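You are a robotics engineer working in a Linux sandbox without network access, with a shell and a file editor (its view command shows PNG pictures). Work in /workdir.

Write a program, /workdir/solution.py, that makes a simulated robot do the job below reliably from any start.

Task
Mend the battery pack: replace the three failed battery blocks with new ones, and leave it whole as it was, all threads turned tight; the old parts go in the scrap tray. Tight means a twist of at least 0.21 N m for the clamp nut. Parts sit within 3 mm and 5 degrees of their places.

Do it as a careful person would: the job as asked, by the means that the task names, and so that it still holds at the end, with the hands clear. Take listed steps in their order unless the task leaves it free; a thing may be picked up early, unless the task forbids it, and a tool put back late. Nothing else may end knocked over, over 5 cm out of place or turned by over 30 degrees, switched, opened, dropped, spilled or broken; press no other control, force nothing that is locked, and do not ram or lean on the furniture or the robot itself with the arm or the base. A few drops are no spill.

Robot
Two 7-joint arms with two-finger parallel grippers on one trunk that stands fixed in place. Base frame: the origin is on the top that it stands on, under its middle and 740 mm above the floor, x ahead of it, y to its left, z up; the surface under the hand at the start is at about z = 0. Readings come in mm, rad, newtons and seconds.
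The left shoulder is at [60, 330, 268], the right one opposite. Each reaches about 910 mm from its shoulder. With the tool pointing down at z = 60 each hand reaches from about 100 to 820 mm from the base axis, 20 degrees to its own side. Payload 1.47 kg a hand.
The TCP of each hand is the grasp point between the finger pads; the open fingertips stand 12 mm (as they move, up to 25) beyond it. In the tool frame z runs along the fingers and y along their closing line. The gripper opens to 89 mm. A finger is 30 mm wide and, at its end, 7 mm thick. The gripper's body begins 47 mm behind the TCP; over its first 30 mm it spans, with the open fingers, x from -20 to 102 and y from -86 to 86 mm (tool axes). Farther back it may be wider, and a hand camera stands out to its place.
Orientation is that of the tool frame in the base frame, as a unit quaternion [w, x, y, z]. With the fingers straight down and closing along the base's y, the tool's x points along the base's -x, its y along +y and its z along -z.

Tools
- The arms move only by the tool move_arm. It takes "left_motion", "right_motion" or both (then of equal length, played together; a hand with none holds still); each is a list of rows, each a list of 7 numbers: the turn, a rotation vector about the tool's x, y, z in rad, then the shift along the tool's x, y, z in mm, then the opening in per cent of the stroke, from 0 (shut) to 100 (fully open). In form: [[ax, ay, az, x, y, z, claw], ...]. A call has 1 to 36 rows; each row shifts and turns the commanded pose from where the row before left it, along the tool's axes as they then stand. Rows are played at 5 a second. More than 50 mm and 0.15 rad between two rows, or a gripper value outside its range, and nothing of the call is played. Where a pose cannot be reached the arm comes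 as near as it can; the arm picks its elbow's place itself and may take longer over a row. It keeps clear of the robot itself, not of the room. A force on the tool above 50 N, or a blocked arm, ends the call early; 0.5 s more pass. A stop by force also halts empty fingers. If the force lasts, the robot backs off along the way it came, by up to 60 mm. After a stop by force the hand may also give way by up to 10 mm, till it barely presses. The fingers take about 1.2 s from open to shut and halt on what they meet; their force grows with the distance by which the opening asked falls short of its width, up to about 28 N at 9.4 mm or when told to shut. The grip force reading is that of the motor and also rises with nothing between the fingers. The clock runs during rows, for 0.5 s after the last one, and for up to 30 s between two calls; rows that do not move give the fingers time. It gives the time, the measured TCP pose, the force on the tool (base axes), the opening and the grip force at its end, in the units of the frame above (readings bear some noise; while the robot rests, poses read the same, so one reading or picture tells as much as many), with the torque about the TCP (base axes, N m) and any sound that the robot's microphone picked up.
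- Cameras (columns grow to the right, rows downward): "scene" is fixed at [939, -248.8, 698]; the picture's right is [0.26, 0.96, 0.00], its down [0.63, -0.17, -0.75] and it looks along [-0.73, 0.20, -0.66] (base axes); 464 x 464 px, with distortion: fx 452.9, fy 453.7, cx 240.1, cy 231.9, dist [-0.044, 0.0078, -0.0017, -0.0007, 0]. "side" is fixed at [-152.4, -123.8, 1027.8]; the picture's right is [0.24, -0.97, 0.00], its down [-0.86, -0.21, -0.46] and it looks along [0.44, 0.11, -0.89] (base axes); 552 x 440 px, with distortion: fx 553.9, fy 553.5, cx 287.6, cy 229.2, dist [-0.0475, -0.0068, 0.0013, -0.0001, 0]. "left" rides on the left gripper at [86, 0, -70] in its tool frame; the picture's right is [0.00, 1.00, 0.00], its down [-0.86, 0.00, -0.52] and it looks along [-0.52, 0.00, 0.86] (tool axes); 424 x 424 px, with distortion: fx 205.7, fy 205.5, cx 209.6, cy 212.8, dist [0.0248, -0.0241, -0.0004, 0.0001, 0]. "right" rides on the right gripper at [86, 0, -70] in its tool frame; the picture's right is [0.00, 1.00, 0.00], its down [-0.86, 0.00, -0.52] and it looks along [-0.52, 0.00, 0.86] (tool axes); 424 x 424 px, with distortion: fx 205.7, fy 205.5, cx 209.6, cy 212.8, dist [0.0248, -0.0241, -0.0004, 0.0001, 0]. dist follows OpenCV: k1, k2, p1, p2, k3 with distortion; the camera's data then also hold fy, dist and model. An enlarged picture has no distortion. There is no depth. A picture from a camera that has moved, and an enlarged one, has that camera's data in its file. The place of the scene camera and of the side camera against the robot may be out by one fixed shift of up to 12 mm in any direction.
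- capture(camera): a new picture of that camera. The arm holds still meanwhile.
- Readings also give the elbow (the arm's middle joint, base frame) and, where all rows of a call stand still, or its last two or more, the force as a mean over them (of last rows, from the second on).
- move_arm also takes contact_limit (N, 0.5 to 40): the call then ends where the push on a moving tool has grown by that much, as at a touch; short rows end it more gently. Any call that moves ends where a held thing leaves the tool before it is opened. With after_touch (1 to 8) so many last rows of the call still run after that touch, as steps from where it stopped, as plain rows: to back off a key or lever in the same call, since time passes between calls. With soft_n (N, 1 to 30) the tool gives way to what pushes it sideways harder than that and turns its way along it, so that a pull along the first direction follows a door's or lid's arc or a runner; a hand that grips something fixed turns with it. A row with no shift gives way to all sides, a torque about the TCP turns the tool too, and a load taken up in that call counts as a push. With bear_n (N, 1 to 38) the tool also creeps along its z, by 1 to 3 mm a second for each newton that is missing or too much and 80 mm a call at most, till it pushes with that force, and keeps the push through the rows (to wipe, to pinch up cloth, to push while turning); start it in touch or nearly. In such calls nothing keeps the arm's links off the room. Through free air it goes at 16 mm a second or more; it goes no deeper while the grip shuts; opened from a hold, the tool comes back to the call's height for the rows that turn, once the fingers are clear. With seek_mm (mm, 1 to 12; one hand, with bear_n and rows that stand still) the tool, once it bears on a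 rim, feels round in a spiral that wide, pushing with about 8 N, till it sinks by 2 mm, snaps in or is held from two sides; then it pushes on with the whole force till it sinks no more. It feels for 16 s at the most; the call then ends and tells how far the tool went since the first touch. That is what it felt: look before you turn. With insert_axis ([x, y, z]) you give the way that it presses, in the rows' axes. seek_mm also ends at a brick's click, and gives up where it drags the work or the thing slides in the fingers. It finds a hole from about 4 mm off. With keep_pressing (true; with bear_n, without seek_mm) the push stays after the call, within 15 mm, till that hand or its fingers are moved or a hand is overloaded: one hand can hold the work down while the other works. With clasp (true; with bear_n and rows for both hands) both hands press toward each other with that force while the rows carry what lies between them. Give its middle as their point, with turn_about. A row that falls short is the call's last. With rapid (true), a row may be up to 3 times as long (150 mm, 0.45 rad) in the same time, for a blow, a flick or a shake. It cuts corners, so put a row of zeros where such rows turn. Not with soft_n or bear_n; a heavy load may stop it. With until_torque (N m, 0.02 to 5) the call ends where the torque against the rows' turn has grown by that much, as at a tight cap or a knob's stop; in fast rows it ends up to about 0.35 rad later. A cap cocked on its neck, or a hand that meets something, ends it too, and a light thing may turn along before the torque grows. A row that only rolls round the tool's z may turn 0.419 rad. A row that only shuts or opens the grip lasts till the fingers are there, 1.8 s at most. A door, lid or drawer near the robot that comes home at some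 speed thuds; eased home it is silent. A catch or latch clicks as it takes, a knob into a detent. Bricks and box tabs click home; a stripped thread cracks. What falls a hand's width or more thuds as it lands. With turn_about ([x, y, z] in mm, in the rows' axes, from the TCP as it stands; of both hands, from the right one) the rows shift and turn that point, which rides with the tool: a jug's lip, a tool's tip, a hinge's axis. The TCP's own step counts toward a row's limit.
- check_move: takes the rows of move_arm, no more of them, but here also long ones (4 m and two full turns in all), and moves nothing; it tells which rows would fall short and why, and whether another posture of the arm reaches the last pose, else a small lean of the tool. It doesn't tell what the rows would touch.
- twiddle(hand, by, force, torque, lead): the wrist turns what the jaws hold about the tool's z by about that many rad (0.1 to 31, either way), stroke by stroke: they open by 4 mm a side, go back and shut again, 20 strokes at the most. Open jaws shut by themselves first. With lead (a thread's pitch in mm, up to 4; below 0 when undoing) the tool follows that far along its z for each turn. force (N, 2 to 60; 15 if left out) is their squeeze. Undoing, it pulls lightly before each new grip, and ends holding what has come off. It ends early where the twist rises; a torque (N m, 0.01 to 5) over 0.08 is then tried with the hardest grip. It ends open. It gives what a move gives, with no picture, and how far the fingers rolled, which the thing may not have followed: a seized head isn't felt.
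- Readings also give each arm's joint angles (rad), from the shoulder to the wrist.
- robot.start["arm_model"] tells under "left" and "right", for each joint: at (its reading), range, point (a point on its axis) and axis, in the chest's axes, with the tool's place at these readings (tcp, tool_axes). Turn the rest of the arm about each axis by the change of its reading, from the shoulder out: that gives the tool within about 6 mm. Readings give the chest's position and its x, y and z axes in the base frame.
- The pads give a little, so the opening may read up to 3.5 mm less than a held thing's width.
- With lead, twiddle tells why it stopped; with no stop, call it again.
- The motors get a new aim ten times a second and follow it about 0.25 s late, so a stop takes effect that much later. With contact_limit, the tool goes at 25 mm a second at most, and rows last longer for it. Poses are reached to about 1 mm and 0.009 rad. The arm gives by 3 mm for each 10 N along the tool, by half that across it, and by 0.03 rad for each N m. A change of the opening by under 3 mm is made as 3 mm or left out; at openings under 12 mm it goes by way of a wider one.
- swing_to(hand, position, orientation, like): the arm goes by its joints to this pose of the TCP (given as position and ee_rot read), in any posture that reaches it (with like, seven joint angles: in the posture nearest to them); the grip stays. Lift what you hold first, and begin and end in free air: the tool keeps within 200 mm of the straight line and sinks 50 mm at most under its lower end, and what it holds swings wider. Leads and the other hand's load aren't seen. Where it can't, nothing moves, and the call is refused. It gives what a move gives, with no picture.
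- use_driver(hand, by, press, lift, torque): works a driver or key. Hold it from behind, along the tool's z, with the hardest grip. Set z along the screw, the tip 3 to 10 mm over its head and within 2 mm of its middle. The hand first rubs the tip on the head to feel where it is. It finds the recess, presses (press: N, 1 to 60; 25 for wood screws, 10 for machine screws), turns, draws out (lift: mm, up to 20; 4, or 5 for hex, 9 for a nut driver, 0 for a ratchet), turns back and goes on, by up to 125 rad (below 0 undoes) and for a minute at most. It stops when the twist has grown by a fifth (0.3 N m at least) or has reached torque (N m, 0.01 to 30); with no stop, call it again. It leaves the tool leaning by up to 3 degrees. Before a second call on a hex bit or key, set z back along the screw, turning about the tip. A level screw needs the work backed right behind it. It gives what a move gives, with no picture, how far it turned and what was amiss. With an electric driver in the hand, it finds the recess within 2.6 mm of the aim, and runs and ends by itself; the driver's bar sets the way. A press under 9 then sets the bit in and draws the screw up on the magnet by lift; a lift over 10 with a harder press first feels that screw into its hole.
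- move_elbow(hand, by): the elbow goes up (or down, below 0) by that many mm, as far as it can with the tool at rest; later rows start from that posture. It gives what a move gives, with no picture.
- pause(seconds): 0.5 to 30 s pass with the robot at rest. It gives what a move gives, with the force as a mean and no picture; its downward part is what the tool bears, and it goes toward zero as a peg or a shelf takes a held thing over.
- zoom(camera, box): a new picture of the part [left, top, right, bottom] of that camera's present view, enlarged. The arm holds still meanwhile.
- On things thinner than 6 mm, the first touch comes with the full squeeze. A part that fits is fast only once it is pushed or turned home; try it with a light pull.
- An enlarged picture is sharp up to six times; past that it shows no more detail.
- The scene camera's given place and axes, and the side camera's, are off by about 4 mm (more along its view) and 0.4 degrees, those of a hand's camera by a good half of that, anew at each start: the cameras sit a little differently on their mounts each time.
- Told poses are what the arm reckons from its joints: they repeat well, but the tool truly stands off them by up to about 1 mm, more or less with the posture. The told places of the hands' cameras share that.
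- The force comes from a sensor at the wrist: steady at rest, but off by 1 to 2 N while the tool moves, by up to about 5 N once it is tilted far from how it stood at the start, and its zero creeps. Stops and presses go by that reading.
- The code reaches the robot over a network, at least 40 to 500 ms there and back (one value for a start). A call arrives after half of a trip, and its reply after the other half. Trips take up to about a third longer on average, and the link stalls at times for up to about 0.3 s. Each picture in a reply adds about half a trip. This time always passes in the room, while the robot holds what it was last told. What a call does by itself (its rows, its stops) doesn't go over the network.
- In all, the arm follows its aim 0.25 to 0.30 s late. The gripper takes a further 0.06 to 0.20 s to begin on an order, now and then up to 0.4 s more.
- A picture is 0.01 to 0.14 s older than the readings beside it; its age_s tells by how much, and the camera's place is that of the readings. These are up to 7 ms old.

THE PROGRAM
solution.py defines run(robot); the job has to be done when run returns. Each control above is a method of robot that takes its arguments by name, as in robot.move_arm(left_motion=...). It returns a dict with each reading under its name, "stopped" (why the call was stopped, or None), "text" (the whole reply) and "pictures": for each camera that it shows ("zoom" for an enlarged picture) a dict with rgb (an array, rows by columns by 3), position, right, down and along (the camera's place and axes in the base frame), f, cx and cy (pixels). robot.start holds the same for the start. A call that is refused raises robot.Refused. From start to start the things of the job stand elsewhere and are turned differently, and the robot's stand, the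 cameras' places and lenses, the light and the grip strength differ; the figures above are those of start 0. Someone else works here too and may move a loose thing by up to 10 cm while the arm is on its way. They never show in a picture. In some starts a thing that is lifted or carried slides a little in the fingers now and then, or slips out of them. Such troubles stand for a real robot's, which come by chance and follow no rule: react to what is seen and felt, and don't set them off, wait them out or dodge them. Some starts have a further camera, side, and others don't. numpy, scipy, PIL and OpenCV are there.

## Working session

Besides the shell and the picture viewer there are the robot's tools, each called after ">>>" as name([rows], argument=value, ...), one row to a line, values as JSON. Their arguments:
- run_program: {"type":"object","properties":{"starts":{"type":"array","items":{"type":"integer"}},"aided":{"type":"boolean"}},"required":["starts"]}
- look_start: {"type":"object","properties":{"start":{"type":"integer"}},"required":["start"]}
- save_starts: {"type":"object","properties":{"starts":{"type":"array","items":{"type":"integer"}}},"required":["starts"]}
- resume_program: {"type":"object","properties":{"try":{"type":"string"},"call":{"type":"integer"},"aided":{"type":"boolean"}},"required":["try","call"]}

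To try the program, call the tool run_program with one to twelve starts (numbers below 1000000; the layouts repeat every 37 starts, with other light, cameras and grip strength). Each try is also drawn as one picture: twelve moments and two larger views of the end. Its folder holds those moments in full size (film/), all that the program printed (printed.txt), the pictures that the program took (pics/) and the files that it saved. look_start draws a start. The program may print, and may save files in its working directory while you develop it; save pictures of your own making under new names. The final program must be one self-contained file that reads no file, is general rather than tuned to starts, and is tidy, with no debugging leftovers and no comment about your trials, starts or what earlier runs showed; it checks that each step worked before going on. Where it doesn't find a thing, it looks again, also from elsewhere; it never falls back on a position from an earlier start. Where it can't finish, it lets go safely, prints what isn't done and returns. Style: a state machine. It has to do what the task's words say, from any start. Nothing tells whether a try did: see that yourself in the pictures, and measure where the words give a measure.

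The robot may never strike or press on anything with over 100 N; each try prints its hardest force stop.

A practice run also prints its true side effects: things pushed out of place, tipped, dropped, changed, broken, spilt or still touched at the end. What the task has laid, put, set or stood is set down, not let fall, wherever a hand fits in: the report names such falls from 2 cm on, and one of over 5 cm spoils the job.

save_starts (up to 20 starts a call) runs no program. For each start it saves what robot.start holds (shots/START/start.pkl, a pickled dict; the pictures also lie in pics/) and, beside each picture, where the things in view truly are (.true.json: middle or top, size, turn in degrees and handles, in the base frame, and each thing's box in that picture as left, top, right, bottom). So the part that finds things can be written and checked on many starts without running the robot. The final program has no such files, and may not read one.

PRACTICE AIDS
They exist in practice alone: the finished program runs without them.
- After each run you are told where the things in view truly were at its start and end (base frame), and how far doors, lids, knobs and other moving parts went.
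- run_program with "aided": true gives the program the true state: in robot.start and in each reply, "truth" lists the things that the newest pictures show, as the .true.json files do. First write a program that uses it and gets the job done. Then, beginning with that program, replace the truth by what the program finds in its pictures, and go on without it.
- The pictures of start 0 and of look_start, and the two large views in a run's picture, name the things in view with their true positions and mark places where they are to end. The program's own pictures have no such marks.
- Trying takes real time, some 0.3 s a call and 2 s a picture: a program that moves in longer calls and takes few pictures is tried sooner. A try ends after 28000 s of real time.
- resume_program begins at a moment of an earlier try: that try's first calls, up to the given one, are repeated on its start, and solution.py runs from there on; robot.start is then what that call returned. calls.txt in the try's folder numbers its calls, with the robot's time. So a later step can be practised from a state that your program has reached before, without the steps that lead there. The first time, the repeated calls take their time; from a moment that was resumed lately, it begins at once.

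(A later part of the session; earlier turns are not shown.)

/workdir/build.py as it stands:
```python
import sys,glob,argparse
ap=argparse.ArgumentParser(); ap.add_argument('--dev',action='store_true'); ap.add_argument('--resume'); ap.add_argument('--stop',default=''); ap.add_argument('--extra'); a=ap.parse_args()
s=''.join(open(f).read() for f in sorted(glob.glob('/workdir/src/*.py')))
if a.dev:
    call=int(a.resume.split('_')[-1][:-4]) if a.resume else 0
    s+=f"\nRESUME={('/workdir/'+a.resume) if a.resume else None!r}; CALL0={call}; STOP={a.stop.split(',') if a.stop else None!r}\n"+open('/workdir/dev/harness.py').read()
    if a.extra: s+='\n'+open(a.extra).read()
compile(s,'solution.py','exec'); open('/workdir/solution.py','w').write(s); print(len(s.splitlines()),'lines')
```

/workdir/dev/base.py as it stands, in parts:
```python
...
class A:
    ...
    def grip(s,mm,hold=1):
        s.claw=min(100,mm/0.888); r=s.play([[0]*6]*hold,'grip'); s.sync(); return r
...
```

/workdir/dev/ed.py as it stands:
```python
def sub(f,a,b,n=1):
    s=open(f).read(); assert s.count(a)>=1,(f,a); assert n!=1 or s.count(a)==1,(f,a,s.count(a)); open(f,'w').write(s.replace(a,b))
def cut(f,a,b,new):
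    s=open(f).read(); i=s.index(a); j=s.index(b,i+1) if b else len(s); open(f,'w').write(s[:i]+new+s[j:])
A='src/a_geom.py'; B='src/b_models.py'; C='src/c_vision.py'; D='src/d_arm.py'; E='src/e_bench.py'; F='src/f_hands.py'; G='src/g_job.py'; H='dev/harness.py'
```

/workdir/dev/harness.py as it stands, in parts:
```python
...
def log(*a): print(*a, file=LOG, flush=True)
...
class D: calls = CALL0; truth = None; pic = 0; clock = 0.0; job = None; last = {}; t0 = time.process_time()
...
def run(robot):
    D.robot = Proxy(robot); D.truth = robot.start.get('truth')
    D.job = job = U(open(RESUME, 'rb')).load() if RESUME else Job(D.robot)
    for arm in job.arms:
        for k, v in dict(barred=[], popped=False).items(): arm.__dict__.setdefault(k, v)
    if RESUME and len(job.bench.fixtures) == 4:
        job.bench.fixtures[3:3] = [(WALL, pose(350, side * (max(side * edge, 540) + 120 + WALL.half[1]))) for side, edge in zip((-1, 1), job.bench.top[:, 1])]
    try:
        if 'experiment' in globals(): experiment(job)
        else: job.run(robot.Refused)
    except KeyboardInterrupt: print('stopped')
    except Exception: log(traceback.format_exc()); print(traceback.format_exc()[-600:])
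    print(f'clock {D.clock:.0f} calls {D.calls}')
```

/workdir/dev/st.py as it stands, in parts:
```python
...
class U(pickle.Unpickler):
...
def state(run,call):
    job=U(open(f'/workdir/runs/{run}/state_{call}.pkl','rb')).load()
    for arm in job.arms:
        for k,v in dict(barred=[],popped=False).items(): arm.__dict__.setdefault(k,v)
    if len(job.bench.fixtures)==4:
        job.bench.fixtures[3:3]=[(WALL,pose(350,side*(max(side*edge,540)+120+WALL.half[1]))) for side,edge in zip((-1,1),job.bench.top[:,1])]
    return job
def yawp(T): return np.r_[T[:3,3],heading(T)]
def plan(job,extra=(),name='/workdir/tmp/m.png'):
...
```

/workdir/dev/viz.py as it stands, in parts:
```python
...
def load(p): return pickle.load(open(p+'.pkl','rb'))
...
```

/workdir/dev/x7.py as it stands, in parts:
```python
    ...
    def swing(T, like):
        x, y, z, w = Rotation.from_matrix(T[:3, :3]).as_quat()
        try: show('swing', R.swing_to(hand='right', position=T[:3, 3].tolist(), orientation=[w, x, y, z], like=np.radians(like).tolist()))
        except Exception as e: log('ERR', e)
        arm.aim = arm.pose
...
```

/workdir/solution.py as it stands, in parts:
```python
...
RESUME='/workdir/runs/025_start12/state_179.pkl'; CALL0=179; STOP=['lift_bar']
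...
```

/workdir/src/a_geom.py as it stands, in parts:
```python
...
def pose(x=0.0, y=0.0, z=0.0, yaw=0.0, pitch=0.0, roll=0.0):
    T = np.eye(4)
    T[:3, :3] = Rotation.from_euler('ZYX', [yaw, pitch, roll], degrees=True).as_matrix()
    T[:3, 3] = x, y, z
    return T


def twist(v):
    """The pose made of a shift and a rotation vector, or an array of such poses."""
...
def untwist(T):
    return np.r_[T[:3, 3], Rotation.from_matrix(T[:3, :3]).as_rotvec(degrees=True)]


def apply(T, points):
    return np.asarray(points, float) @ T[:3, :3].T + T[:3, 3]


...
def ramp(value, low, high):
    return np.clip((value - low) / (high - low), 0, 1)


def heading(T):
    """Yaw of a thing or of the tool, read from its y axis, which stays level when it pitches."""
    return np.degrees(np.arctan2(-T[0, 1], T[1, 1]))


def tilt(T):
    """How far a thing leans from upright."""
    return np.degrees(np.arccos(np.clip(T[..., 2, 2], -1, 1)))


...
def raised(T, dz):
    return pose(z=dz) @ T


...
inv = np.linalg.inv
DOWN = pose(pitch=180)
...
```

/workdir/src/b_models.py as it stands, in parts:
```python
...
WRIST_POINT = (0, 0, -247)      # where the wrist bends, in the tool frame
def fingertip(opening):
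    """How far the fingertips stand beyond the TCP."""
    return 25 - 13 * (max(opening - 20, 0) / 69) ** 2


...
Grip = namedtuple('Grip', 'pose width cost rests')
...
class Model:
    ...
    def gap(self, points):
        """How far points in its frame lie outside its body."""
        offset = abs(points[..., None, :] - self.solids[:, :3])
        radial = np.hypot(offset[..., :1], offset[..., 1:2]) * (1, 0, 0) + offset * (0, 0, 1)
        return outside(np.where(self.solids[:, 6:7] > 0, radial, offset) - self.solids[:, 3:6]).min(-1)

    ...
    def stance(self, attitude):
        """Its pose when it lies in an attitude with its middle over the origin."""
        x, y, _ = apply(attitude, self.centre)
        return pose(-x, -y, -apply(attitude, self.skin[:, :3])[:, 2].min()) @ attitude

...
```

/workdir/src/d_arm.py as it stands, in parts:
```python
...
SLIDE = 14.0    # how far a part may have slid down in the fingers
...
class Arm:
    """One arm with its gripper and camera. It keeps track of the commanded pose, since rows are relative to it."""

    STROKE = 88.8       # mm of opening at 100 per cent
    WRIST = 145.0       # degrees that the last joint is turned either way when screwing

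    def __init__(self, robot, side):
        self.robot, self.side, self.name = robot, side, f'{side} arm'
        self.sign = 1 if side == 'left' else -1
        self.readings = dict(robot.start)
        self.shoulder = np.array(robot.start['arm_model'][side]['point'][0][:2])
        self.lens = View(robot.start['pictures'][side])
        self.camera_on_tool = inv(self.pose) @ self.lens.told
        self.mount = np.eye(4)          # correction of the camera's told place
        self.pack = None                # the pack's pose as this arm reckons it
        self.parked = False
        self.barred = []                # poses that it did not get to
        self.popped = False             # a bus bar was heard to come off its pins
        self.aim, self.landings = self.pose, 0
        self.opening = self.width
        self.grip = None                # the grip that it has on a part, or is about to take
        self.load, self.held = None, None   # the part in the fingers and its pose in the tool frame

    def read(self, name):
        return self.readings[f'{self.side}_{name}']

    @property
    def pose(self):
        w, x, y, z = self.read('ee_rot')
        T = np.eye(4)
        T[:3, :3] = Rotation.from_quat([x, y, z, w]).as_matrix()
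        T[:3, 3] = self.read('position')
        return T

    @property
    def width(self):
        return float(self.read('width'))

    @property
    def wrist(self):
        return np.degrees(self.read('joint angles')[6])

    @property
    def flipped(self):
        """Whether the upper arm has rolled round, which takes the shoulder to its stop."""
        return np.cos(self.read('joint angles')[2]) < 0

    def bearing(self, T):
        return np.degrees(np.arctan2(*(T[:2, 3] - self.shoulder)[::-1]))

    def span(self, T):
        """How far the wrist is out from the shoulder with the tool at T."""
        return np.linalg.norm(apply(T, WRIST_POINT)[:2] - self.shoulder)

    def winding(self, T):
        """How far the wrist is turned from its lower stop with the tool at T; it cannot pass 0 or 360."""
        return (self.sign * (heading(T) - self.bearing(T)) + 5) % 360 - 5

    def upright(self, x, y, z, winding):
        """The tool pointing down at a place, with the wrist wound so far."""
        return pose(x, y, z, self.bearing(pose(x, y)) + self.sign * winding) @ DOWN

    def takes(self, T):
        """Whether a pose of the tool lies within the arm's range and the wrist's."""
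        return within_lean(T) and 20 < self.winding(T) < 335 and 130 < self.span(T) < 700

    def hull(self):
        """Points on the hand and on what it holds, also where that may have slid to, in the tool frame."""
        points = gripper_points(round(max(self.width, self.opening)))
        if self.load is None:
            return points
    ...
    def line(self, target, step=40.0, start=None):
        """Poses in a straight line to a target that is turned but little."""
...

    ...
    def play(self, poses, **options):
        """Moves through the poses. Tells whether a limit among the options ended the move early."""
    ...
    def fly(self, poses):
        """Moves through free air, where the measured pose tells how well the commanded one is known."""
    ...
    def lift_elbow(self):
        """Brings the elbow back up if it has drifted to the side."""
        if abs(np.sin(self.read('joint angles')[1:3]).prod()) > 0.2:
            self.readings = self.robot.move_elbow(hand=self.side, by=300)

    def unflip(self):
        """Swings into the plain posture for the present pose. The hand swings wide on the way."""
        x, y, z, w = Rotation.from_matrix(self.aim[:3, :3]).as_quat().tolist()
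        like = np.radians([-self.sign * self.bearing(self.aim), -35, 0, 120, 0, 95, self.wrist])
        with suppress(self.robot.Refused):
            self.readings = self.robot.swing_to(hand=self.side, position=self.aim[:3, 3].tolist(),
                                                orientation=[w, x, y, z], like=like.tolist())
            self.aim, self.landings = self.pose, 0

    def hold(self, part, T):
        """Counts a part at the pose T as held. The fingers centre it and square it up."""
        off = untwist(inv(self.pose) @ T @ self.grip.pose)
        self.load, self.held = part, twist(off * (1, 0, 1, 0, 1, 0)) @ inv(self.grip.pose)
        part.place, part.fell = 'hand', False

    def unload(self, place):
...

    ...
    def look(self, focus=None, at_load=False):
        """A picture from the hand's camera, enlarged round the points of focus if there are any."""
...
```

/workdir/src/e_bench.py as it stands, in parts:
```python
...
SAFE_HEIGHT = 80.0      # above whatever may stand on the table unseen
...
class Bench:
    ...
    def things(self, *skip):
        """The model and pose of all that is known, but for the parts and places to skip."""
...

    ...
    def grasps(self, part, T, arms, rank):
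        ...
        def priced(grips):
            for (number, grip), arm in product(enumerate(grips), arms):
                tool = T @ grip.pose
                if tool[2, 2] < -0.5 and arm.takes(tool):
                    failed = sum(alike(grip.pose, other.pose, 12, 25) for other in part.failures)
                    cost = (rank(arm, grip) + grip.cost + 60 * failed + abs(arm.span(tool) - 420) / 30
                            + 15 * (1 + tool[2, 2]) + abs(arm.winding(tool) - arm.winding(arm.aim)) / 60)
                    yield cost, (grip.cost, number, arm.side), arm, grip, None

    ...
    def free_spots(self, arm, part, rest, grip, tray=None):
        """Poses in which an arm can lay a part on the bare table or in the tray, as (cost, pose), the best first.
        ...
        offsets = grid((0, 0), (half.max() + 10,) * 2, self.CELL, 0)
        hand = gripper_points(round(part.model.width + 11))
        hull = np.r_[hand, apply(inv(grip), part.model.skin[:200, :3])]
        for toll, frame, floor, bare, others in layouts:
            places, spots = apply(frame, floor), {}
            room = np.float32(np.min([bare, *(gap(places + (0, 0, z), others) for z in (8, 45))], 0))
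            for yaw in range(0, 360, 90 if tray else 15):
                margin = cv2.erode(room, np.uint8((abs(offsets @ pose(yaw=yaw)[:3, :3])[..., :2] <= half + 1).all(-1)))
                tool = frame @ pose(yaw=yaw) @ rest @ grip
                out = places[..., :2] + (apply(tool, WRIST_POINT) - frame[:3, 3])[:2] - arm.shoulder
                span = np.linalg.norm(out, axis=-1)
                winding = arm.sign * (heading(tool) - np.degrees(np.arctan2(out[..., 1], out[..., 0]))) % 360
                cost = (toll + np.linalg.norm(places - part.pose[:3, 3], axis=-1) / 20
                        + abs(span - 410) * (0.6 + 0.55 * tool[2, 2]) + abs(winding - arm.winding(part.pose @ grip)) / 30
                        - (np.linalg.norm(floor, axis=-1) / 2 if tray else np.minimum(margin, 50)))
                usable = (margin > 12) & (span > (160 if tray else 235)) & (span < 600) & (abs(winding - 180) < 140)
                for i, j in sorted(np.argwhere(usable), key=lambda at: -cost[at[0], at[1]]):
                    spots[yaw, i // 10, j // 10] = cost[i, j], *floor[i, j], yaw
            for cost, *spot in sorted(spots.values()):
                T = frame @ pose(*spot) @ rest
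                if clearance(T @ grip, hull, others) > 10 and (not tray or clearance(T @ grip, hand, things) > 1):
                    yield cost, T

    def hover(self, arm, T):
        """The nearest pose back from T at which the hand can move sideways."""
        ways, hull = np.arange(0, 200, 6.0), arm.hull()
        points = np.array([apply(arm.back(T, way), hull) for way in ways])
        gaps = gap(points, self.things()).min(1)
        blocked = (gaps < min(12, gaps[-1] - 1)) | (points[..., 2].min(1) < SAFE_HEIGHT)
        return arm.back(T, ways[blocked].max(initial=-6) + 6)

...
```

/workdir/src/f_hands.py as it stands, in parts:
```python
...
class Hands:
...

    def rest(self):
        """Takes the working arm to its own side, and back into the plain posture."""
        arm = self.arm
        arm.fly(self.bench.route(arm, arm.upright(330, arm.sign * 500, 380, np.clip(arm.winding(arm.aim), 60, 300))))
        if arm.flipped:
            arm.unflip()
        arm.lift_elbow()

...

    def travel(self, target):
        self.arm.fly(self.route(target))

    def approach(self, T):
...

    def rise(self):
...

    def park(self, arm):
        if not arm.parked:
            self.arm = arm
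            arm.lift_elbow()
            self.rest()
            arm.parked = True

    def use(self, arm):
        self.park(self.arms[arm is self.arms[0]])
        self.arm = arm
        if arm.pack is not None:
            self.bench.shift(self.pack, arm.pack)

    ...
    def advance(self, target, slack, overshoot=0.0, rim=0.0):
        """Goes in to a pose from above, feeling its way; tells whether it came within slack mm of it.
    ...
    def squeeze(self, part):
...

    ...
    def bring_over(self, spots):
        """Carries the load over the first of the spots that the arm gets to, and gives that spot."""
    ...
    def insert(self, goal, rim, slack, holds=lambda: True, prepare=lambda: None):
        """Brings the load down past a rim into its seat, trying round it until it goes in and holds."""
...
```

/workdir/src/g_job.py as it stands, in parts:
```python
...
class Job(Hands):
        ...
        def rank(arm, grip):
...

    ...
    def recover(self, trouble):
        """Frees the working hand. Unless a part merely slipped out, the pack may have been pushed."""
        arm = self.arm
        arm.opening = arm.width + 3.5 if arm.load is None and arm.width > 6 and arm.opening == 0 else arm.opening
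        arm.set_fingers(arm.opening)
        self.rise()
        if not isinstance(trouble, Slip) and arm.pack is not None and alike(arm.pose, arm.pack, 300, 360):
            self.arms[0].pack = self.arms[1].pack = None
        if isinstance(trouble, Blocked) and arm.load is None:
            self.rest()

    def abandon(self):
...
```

```bash
cd /workdir && cat > tmp/ed4.py <<'EOF'
import sys; sys.path.insert(0,'dev')
from ed import *
sub(D,"""    WRIST = 145.0       # degrees that the last joint is turned either way when screwing
""","""    WRIST = 145.0       # degrees that the last joint is turned either way when screwing
    PLAIN = (0, -31, -12, 119, -6, 90, 0)       # joint angles with the elbow up and the hand high, straight ahead
""")
sub(D,"""        self.shoulder = np.array(robot.start['arm_model'][side]['point'][0][:2])
""","""        self.joints, self.first_pose = robot.start['arm_model'][side], self.pose
        self.shoulder = np.array(self.joints['point'][0][:2])
""")
cut(D,"    @property\n    def wrist(self):","    def winding(",'''    @property
    def angles(self):
        return np.degrees(self.read('joint angles'))

    @property
    def wrist(self):
        return self.angles[6]

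    @property
    def contorted(self):
        """Whether the shoulder or the wrist has turned over, which takes the joints to their stops."""
        return abs(self.angles[[2, 4]]).max() > 90 or self.angles[5] < 5

    def posed(self, angles):
        """The tool's pose at some joint angles."""
        T = np.eye(4)
        for angle, at, point, axis in zip(angles, *(self.joints[key] for key in ('at', 'point', 'axis'))):
            pivot = pose(*np.add(point, self.readings['chest position']))
            T = T @ pivot @ twist([0, 0, 0, *np.multiply(axis, angle - np.degrees(at))]) @ inv(pivot)
        return T @ self.first_pose

    def bearing(self, T):
        return np.degrees(np.arctan2(T[..., 1, 3] - self.shoulder[1], T[..., 0, 3] - self.shoulder[0]))

    def reach(self, T):
        """The level vector from the shoulder to the wrist with the tool at T."""
        return (T @ (*WRIST_POINT, 1))[..., :2] - self.shoulder

    def span(self, T):
        return np.linalg.norm(self.reach(T), axis=-1)

    def strain(self, T):
        """Prices a pose of the tool. Fingers that point away from the shoulder may make the wrist turn over."""
        lean, outward = 1 + T[..., 2, 2], (T[..., :2, 2] * self.reach(T)).sum(-1) / (self.span(T) + 1)
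        return abs(self.span(T) - 415) * (0.04 + 0.5 * lean) + 15 * lean + 100 * np.maximum(outward - 0.25, 0)

''')
sub(A,"np.arctan2(-T[0, 1], T[1, 1])","np.arctan2(-T[..., 0, 1], T[..., 1, 1])")
cut(D,"    def unflip(self):","    def hold(",'''    def swing(self, way):
        """Moves through a row of joint angles, in stretches so short that the tool cannot swing wide."""
        stretch = np.cumsum(abs(np.diff(way, axis=0)).max(1)) // 45
        for angles in way[1:][np.diff(stretch, append=-1) != 0]:
            T = self.posed(angles)
            x, y, z, w = Rotation.from_matrix(T[:3, :3]).as_quat().tolist()
            with suppress(self.robot.Refused):
                self.readings = self.robot.swing_to(hand=self.side, position=T[:3, 3].tolist(),
                                                    orientation=[w, x, y, z], like=np.radians(angles).tolist())
        self.aim, self.landings, self.parked = self.pose, 0, False

''')
sub(D,"abs(np.sin(self.read('joint angles')[1:3]).prod()) > 0.2","abs(np.sin(np.radians(self.angles[1:3])).prod()) > 0.2")
sub(E,"""                    cost = (rank(arm, grip) + grip.cost + 60 * failed + abs(arm.span(tool) - 420) / 30
                            + 15 * (1 + tool[2, 2]) + abs(arm.winding(tool) - arm.winding(arm.aim)) / 60)
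""","""                    cost = (rank(arm, grip) + grip.cost + 60 * failed + arm.strain(tool)
                            + abs(arm.winding(tool) - arm.winding(arm.aim)) / 60)
""")
cut(E,"                tool = frame @ pose(yaw=yaw) @ rest @ grip\n","                for i, j in sorted(","""                tools = np.tile(frame @ pose(yaw=yaw) @ rest @ grip, (*margin.shape, 1, 1))
                tools[..., :3, 3] += places - frame[:3, 3]
                span, winding = arm.span(tools), arm.winding(tools)
                cost = (toll + np.linalg.norm(places - part.pose[:3, 3], axis=-1) / 20 + arm.strain(tools)
                        + abs(winding - arm.winding(part.pose @ grip)) / 30
                        - (np.linalg.norm(floor, axis=-1) / 2 if tray else np.minimum(margin, 50)))
                usable = (margin > 12) & (span > (160 if tray else 235)) & (span < 600) & (abs(winding - 180) < 140)
""")
sub(E,"    def hover(self, arm, T):",'''    def unwinding(self, arm):
        """Joint angles that lead to the plain posture: of all joints at once or with the wrist first or last."""
        def room(way):
            points = np.array([apply(arm.posed(angles), hull) for angles in way])
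            return min(gap(points, self.things()).min(), points[..., 2].min() - SAFE_HEIGHT)

        hull, share, wrist = arm.hull(), np.linspace(0, 1, 41)[:, None], np.arange(7) > 3
        return max((arm.angles + ramp(share, begin, begin + length) * (arm.PLAIN - arm.angles)
                    for begin, length in ((0, 1), (wrist / 2, 0.5), (~wrist / 2, 0.5))), key=room)

    def hover(self, arm, T):''')
cut(F,"    def rest(self):","    def travel(",'''    def unwind(self):
        """Takes the working arm up, and back into the plain posture."""
        arm = self.arm
        with suppress(Blocked):
            arm.fly(arm.line(raised(arm.aim, max(600 - apply(arm.aim, WRIST_POINT)[2], 0))))
        arm.swing(self.bench.unwinding(arm))

    def route(self, target):
        """Poses to a target in free air, once the working arm is in a posture to set out from."""
        if self.arm.contorted and self.arm.load is None:
            self.unwind()
        self.arm.lift_elbow()
        return self.bench.route(self.arm, target)

''')
cut(F,"    def park(self, arm):","    def use(",'''    def park(self, arm):
        """Takes an arm out of the other's way, to its own side."""
        for _ in range(2):
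            if not arm.parked:
                self.arm = arm
                self.travel(arm.upright(330, arm.sign * 500, 380, np.clip(arm.winding(arm.aim), 60, 300)))
                arm.lift_elbow()
                arm.parked = not arm.contorted

''')
sub(G,"""        if isinstance(trouble, Blocked) and arm.load is None:
            self.rest()
""","""        if isinstance(trouble, Blocked) or arm.contorted:
            self.unwind()
""")
sub(H,"        for k, v in dict(barred=[], popped=False).items(): arm.__dict__.setdefault(k, v)\n","""        for k, v in dict(barred=[], popped=False).items(): arm.__dict__.setdefault(k, v)
        if not hasattr(arm, 'joints'):
            first = U(open(os.path.dirname(RESUME).replace('034_start12', '025_start12') + '/state_0.pkl', 'rb')).load().arms[arm.side == 'right']
            arm.joints, arm.first_pose = first.readings['arm_model'][arm.side], first.pose
""")
sub('dev/st.py',"        for k,v in dict(barred=[],popped=False).items(): arm.__dict__.setdefault(k,v)\n","""        for k,v in dict(barred=[],popped=False).items(): arm.__dict__.setdefault(k,v)
        if not hasattr(arm,'joints'):
            first=U(open(f'/workdir/runs/{run.replace("034_start12","025_start12")}/state_0.pkl','rb')).load().arms[arm.side=='right']
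            arm.joints,arm.first_pose=first.readings['arm_model'][arm.side],first.pose
""")
EOF
python tmp/ed4.py && python build.py && cat > tmp/t.py <<'EOF'
import sys; sys.path.insert(0,'/workdir/dev')
from st import *
import time
for call in (235,250,283,412,421,615):
    job=state('034_start12',call); arm=job.arms[1]
    print(arm.angles, untwist(inv(arm.pose)@arm.posed(arm.angles)), arm.contorted)
    t=time.time(); way=job.bench.unwinding(arm); 
    stretch = np.cumsum(abs(np.diff(way, axis=0)).max(1)) // 45
    for a in way[1:][np.diff(stretch, append=-1) != 0]: print('    ',a.round(),arm.posed(a)[:3,3].round())
    print(round(time.time()-t,2))
EOF
python tmp/t.py
```

```text
1950 lines
[112.99 -56.78 -97.52 165.58  33.69 -75.8   31.8 ] [ 0.13 -0.05  0.44 -0.11  0.07 -0.04] True
     [ 85. -50. -76. 154.  24. -34.  24.] [ 578. -316.  273.]
     [ 54. -43. -53. 141.  13.  11.  15.] [ 564. -333.  397.]
     [ 23. -36. -29. 128.   2.  57.   6.] [ 475. -375.  398.]
     [  0. -31. -12. 119.  -6.  90.   0.] [ 367. -425.  386.]
0.19
[  86.69  -34.21  -51.68  107.72  153.38  -94.82 -175.5 ] [-0.18 -0.16 -0.   -0.09 -0.1  -0.05] True
     [  67.  -33.  -43.  110.  118.  -53. -136.] [ 517. -427.  460.]
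     [ 46. -33. -33. 113.  78.  -7. -92.] [ 579. -408.  654.]
     [ 24. -32. -23. 116.  38.  39. -48.] [ 540. -303.  594.]
     [  4. -31. -14. 118.   2.  81.  -9.] [ 414. -388.  409.]
     [  0. -31. -12. 119.  -6.  90.   0.] [ 367. -425.  386.]
0.18
[  72.99  -32.03  -68.81   96.31  149.89  -94.88 -174.92] [-0.36 -0.21  0.4  -0.08 -0.09 -0.26] True
     [  29.  -31.  -35.  110.  150.  -95. -175.] [ 230. -504.  409.]
     [   0.  -31.  -12.  119.  142.  -86. -166.] [ 211. -532.  415.]
     [   0.  -31.  -12.  119.  103.  -39. -122.] [ 391. -637.  563.]
     [  0. -31. -12. 119.  64.   7. -79.] [ 528. -500.  653.]
     [  0. -31. -12. 119.  25.  53. -35.] [ 509. -372.  507.]
     [  0. -31. -12. 119.  -6.  90.   0.] [ 367. -425.  386.]
0.17
[ 19.71   2.58 -23.09 117.28   1.32  60.1  119.  ] [-0.56 -0.2  -0.12 -0.02 -0.05 -0.08] False
     [ 12. -10. -19. 118.  -1.  71.  74.] [ 487. -383.  284.]
     [  5. -23. -15. 119.  -4.  83.  30.] [ 420. -411.  349.]
     [  0. -31. -12. 119.  -6.  90.   0.] [ 367. -425.  386.]
0.18
[ 25.1    5.1  -22.57 133.9    2.18  27.5   91.21] [-0.31  0.54  0.64 -0.19 -0.02 -0.13] False
     [ 13. -12. -18. 127.  -2.  57.  48.] [ 502. -365.  254.]
     [  1. -30. -12. 119.  -6.  88.   2.] [ 375. -423.  381.]
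     [  0. -31. -12. 119.  -6.  90.   0.] [ 367. -425.  386.]
0.27
[-35.18  -4.93  24.12 141.92 -17.82  41.08   1.78] [-0.62  0.03  0.54 -0.07 -0.   -0.18] False
     [ -4. -28.  -8. 121.  -7.  85.   0.] [ 385. -430.  365.]
     [  0. -31. -12. 119.  -6.  90.   0.] [ 367. -425.  386.]
0.27
```

```bash
cd /workdir && cat > dev/x11.py <<'EOF'
def experiment(job):
    R = D.robot
    b = job.bench
    on = ((b.floor[..., :2] > b.top[0] + 15) & (b.floor[..., :2] < b.top[1] - 15)).all(-1)
    b.bare = b.CELL * distance_transform_edt(on) / 2
    for p in job.parts: p.spot = None
    for arm in job.arms[::-1]:
        job.use(arm)
        for x, y, yaw, roll in ((540, 330, 90, 52), (520, 360, 70, 50), (540, 300, 110, 50)):
            Ts = [pose(x, arm.sign * y, 150, yaw) @ pose(roll=k * roll) @ DOWN for k in (1, -1)]
            T = max(Ts, key=lambda T: T[0, 2])
            try:
                job.travel(T); log('LEAN', arm.angles.round())
                arm.fly(job.bench.route(arm, arm.upright(400, arm.sign * 420, 300, 120))); log('BACK', arm.angles.round())
            except Trouble as e: log('XT', e, arm.angles.round())
            job.travel(arm.upright(400, arm.sign * 300, 300, 200)); log('THEN', arm.angles.round())
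    def truth(part, u=None):
        job.arm.look(None)
        t = [t for t in D.truth if t['name'] == part.name]
        if not t: R.capture(camera='scene'); t = [t for t in D.truth if t['name'] == part.name]
        t = t[0]; log('TRUE', part.name, t['centre'], t['yaw'], t.get('tilt'))
        Ts = [pose(*t['centre'], t['yaw']) @ pose(roll=k * (t.get('tilt') or 0)) @ pose(*-part.model.centre) for k in (1, -1)]
        part.pose = max(Ts, key=lambda T: T[:3, 2] @ u); part.place = 'astray'; part.lost = False
        return tilt(part.pose)
    def cycle(part, grips, width, roll, slide, extra, push):
        arm = job.arm
        def rests_of(g): return [(0.5, T) for T in (part.model.stance(pose(roll=k * roll)) for k in (1, -1)) if (T @ g)[2, 2] < -0.5]
        g = min(grips, key=lambda g: abs(arm.winding(part.pose @ g) - 180)); rests = rests_of(g)
        arm.grip = Grip(g, width, 20, rests[:1]); arm.opening = width + 14
        job.approach(part.pose @ g)
        job.advance(part.pose @ g, 2.5); job.squeeze(part); arm.hold(part, part.pose); job.rise()
        spot = job.bring_over(s for r in rests for _, s in job.bench.free_spots(arm, part, r[1], inv(arm.held)))
        goal = spot @ inv(arm.held)
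        away = -goal[:3, 2] * (1, 1, 0); away /= np.linalg.norm(away)
        job.advance(goal, SLIDE, overshoot=6)
        log(f'TOUCH above {(arm.pose - goal)[2, 3]:.1f} lean {180 - tilt(arm.pose):.0f} F {arm.read("ft_force")}')
        arm.unload('astray')
        if push: arm.play([raised(arm.aim, -push)])
        arm.opening = arm.width + extra
        slid = pose(*(slide * away)) @ arm.aim
        arm.play(arm.line(slid, 2) + arm.line(raised(slid, 30), 6, slid))
        job.rise()
        return spot[:3, 2] * (1, 1, 0)
    part = job.bus_bars[0]; job.use(part.arm)
    a = truth(part, part.pose[:3, 1])
    for depth, roll, extra, push in 3 * ((9, 47, 2.6, 1.0), (7, 42, 3.0, 0.5), (9, 52, 2.2, 1.2)):
        for k in range(2):
            if a < 20:
                grips = [pose(z=24 - 8 + 25, yaw=k) @ DOWN for k in (0, 180)]
                a = truth(part, cycle(part, grips, 14, 54, 26, 8, 0))
        if a < 20 or a > 130: return
        up = np.sign(part.pose[2, 1])
        grips = [pose(0, up * (8 - depth + fingertip(24)), 12) @ pose(roll=90 * up) @ pose(yaw=k) for k in (0, 180)]
        log(f'RIGHT depth {depth} roll {roll} extra {extra} push {push}')
        a = truth(part, cycle(part, grips, 24, roll, 16, extra, push))
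EOF
python build.py --dev --resume runs/025_start12/state_179.pkl --extra dev/x11.py
```

```text
2146 lines
```

>>> resume_program(try="025_start12", call=179, aided=true)

```text
start 12: the program ran to its end; ended at 442 s after 28 calls; force stops 0; side effects: none; picture: runs/035_start12/film.png
truly, at the start (base frame, mm): battery block middle [195.0, 310.0, 33.0], turned -27.0 degrees; battery block middle [315.0, 103.0, 39.0], turned -90.0 degrees; battery block middle [86.0, 124.0, 33.0], turned -156.0 degrees; battery block middle [315.0, 19.0, 39.0], turned -90.0 degrees; battery block middle [315.0, -23.0, 39.0], turned -90.0 degrees; battery block middle [380.0, 272.0, 33.0], turned -78.0 degrees; clamp bar middle [315.0, 40.0, 80.0], turned -90.0 degrees; red bus bar middle [353.0, 40.0, 84.0], turned -90.0 degrees; black bus bar middle [277.0, 40.0, 84.0], turned -90.0 degrees; clamp nut middle [315.0, 180.0, 91.0], turned -90.0 degrees; clamp nut middle [315.0, -100.0, 91.0], turned -90.0 degrees; failed battery block middle [315.0, 145.0, 39.0], turned -90.0 degrees; failed battery block middle [315.0, 61.0, 39.0], turned -90.0 degrees; failed battery block middle [315.0, -65.0, 39.0], turned -90.0 degrees; scrap tray top [295.0, -290.0, 4.0], turned -90.0 degrees; scrap tray middle [295.0, -290.0, 20.0], turned -90.0 degrees
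truly, at the end (base frame, mm): battery block middle [195.0, 310.0, 33.0], turned -27.0 degrees; battery block middle [315.0, 103.0, 39.0], turned -90.0 degrees; battery block middle [86.0, 124.0, 33.0], turned -156.0 degrees; battery block middle [315.0, 19.0, 39.0], turned -90.0 degrees; battery block middle [315.0, -23.0, 39.0], turned -90.0 degrees; battery block middle [380.0, 272.0, 33.0], turned -78.0 degrees; clamp bar middle [195.0, 54.0, 12.0], turned -90.0 degrees; red bus bar middle [321.0, 381.0, 12.0], turned -135.0 degrees; black bus bar middle [277.0, 40.0, 84.0], turned -90.0 degrees; clamp nut middle [119.0, -86.0, 15.0], turned 53.0 degrees; clamp nut middle [499.0, -190.0, 15.0], turned 96.0 degrees; failed battery block middle [315.0, 145.0, 39.0], turned -90.0 degrees; failed battery block middle [315.0, 61.0, 39.0], turned -90.0 degrees; failed battery block middle [315.0, -65.0, 39.0], turned -90.0 degrees; scrap tray top [295.0, -290.0, 4.0], turned -90.0 degrees; leaflet middle [593.0, 103.0, 133.0], turned -89.0 degrees
s(): experiment(job)
                                  ~~~~~~~~~~^^^^^
  File "solution.py", line 2141, in experiment
    a = truth(part, cycle(part, grips, 14, 54, 26, 8, 0))
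                    ~~~~~^^^^^^^^^^^^^^^^^^^^^^^^^^^^^^^
  File "solution.py", line 2122, in cycle
    job.advance(part.pose @ g, 2.5); job.squeeze(part); arm.hold(part, part.pose); job.rise()
                                     ~~~~~~~~~~~^^^^^^
  File "solution.py", line 1343, in squeeze
    raise Trouble(f'the fingers did not close on the {part.name}')
<run_path>.Trouble: the fingers did not close on the red bus bar

clock 442 calls 207
```

```bash
cd /workdir; cut -c1-210 runs/035_start12/log.txt | head -70
```

```text
180 356.8 l travel/fly n10  p[330.5, 499.7, 379.5] y-116.2 j42 F[0.  0.3 0.3] T0.0 w36.3
181 358.3 r POSTURE move_elbow travel/route p[330.5, -499.6, 380.7] j[ -4. -32. -19. 119. -10.  91.  -8.] e[-56.0, -340.0, 542.1]
182 362.6 r travel/fly n18  p[540.8, -329.6, 151.2] y90.2 j99 F[ 0.6 -0.2 -0.2] T-0.01 w32.4
LEAN [ 39.   7. -42. 160.  -8. -38.  99.]
183 368.8 r experiment/fly n23  p[400.5, -420.7, 301.0] y-134.5 j-53 F[0.6 0.5 0.1] T-0.01 w32.4
BACK [  7. -26. -18. 129.  -8.  76. -53.]
184 371.2 r travel/fly n9  p[399.6, -300.1, 300.6] y165.2 j19 F[ 0.7  0.6 -0.1] T-0.01 w32.4
THEN [  1. -27.   4. 131.   1.  76.  19.]
185 375.5 r travel/fly n18  p[520.8, -359.8, 150.9] y70.0 j107 F[ 0.5  0.1 -0.4] T-0.06 w32.4
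LEAN [-87. -19.  95. 162.  17. -28. 107.]
186 381.2 r experiment/fly n25  p[400.4, -419.9, 300.2] y-134.8 j-49 F[ 0.9  0.2 -0.1] T-0.01 w32.4
BACK [ 16. -28. -24. 129. -11.  77. -49.]
187 383.4 r travel/fly n8  p[399.6, -299.8, 300.6] y165.2 j21 F[0.8 0.2 0.4] T-0.02 w32.4
THEN [  8. -27.  -3. 131.  -1.  76.  21.]
188 387.1 r travel/fly n14  p[540.1, -300.2, 151.2] y110.1 j-51 F[1.  0.2 0. ] T0.0 w32.4
LEAN [ 44.  -3. -39. 142. 129.  13. -51.]
189 392.0 r experiment/fly n20  p[400.6, -419.3, 300.0] y-134.7 j-48 F[1.1 0.2 0. ] T-0.01 w32.4
BACK [ 17. -28. -26. 129. -12.  77. -48.]
190 393.1 r POSTURE move_elbow travel/route p[400.5, -420.0, 300.1] j[  4. -26. -16. 129.  -7.  76. -53.] e[-20.8, -350.0, 554.0]
191 395.4 r travel/fly n8  p[399.8, -299.7, 300.7] y164.9 j18 F[0.6 0.4 0. ] T-0.01 w32.4
THEN [ -1. -27.   5. 130.   2.  76.  18.]
192 397.6 r travel/fly n8  p[330.1, -501.2, 379.9] y127.8 j25 F[ 0.6 -0.3  0. ] T-0.01 w32.4
193 404.3 l travel/fly n27  p[540.3, 329.9, 149.6] y90.1 j-107 F[0.8 0.7 1.2] T-0.01 w36.3
LEAN [ -58.   11.   62.  160.   14.  -39. -107.]
194 408.8 l experiment/fly n13  p[400.0, 420.0, 299.6] y134.8 j-46 F[0.1 0.4 0.1] T-0.01 w36.3
BACK [ 23. -30. -31. 129. -15.  78. -46.]
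195 409.9 l POSTURE move_elbow travel/route p[400.0, 419.9, 299.4] j[ 15. -28. -24. 129. -11.  77. -49.] e[-25.1, 373.7, 550.0]
196 412.4 l travel/fly n9  p[400.2, 299.6, 299.8] y-164.9 j21 F[-0.4  0.1  0.3] T0.0 w36.3
THEN [  8. -27.  -2. 131.  -1.  76.  21.]
197 417.3 l travel/fly n21  p[520.4, 360.4, 149.5] y70.1 j-109 F[0.8 0.3 1.1] T-0.01 w36.3
LEAN [  76.  -27.  -98.  159.  -30.  -21. -109.]
198 420.9 l experiment/fly n15  p[399.8, 419.6, 299.7] y134.8 j-47 F[0.  0.3 0. ] T0.0 w36.3
BACK [ 19. -29. -27. 129. -13.  77. -47.]
199 422.1 l POSTURE move_elbow travel/route p[399.6, 419.9, 299.7] j[  6. -26. -17. 129.  -8.  76. -53.] e[-23.0, 354.0, 552.9]
200 424.5 l travel/fly n9  p[399.9, 300.0, 299.2] y-164.9 j18 F[-0.1  0.4  0.5] T0.0 w36.3
THEN [ -0. -27.   4. 131.   2.  76.  18.]
201 428.7 l travel/fly n17  p[539.4, 300.8, 149.6] y110.1 j41 F[-0.1  0.2  1.6] T0.06 w36.3
LEAN [ -10.   -3.   15.  144. -112.   20.   41.]
202 431.8 l experiment/fly n11  p[399.8, 419.8, 299.6] y134.6 j-52 F[-0.2  0.5  0. ] T0.01 w36.3
BACK [  8. -27. -19. 129.  -8.  76. -52.]
203 434.3 l travel/fly n9  p[400.5, 300.1, 299.5] y-165.1 j19 F[0.  0.1 0. ] T0.0 w36.3
THEN [  2. -27.   3. 130.   1.  76.  19.]
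TRUE red bus bar [375.0, 405.0, 12.0] -135.0 0
205 437.1 l travel/fly n9  p[374.6, 405.2, 106.7] y-134.8 j33 F[-0.2  0.1  0.1] T-0.01 w28.5
206 440.5 l cycle/advance n9 [4] p[375.0, 405.7, 40.9] y-134.9 j32 F[-0.2  0.4  0.5] T0.01 w28.5
207 441.9 l squeeze/set_fingers n1  p[374.9, 405.7, 40.8] y-134.9 j32 F[-0.1  0.4  0.4] T0.0 w0.0
Traceback (most recent call last):
  File "solution.py", line 2086, in run
    if 'experiment' in globals(): experiment(job)
                                  ~~~~~~~~~~^^^^^
  File "solution.py", line 2141, in experiment
    a = truth(part, cycle(part, grips, 14, 54, 26, 8, 0))
                    ~~~~~^^^^^^^^^^^^^^^^^^^^^^^^^^^^^^^
  File "solution.py", line 2122, in cycle
    job.advance(part.pose @ g, 2.5); job.squeeze(part); arm.hold(part, part.pose); job.rise()
                                     ~~~~~~~~~~~^^^^^^
  File "solution.py", line 1343, in squeeze
    raise Trouble(f'the fingers did not close on the {part.name}')
<run_path>.Trouble: the fingers did not close on the red bus bar
```

```bash
cd /workdir && ls && ls src dev runs | head -120 && wc -l src/*.py
```

```text
build.py
dev
old
pics
runs
shots
solution.py
src
start0
tmp
tools_mont.py
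tools_truth.py
dev:
base.py
c1.py
c2.py
col.py
drop.py
e1.py
e10.py
e11.py
e2.py
e3.py
e4.py
e5.py
e6.py
e7.py
e8.py
e9.py
ed.py
fv.py
harness.py
lab.py
loc.py
meas.py
post.py
rect.py
st.py
sum.sh
t1.py
t2.py
t3.py
t4.py
t5.py
t6.py
t7.py
t8.py
t9.py
truthscene.py
viz.py
x1.py
x10.py
x11.py
x2.py
x3.py
x4.py
x5.py
x6.py
x7.py
x8.py
x9.py

runs:
002_start0
003_start0
004_start0
004_start1
004_start10
005_start1
006_start1
007_start1
008_start0
008_start10
008_start12
008_start13
008_start16
008_start18
008_start19
008_start2
008_start3
008_start5
008_start7
008_start8
009_start1
010_start1
011_start1
012_start37
012_start38
012_start41
012_start42
012_start43
012_start44
012_start45
012_start46
013_start0
014_start0
014_start3
015_start0
015_start3
016_start3
017_start3
018_start3
019_start3
020_start3
021_start1
022_start1
023_start4
024_start0
024_start3
025_start12
025_start5
026_start39
026_start47
027_start39
028_start39
029_start47
030_start47
031_start47
032_start12
033_start12
034_start12
035_start12

src:
a_geom.py
b_models.py
c_vision.py
d_arm.py
e_bench.py
f_hands.py
g_job.py
  114 src/a_geom.py
  244 src/b_models.py
  296 src/c_vision.py
  291 src/d_arm.py
  199 src/e_bench.py
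  361 src/f_hands.py
  445 src/g_job.py
 1950 total
```

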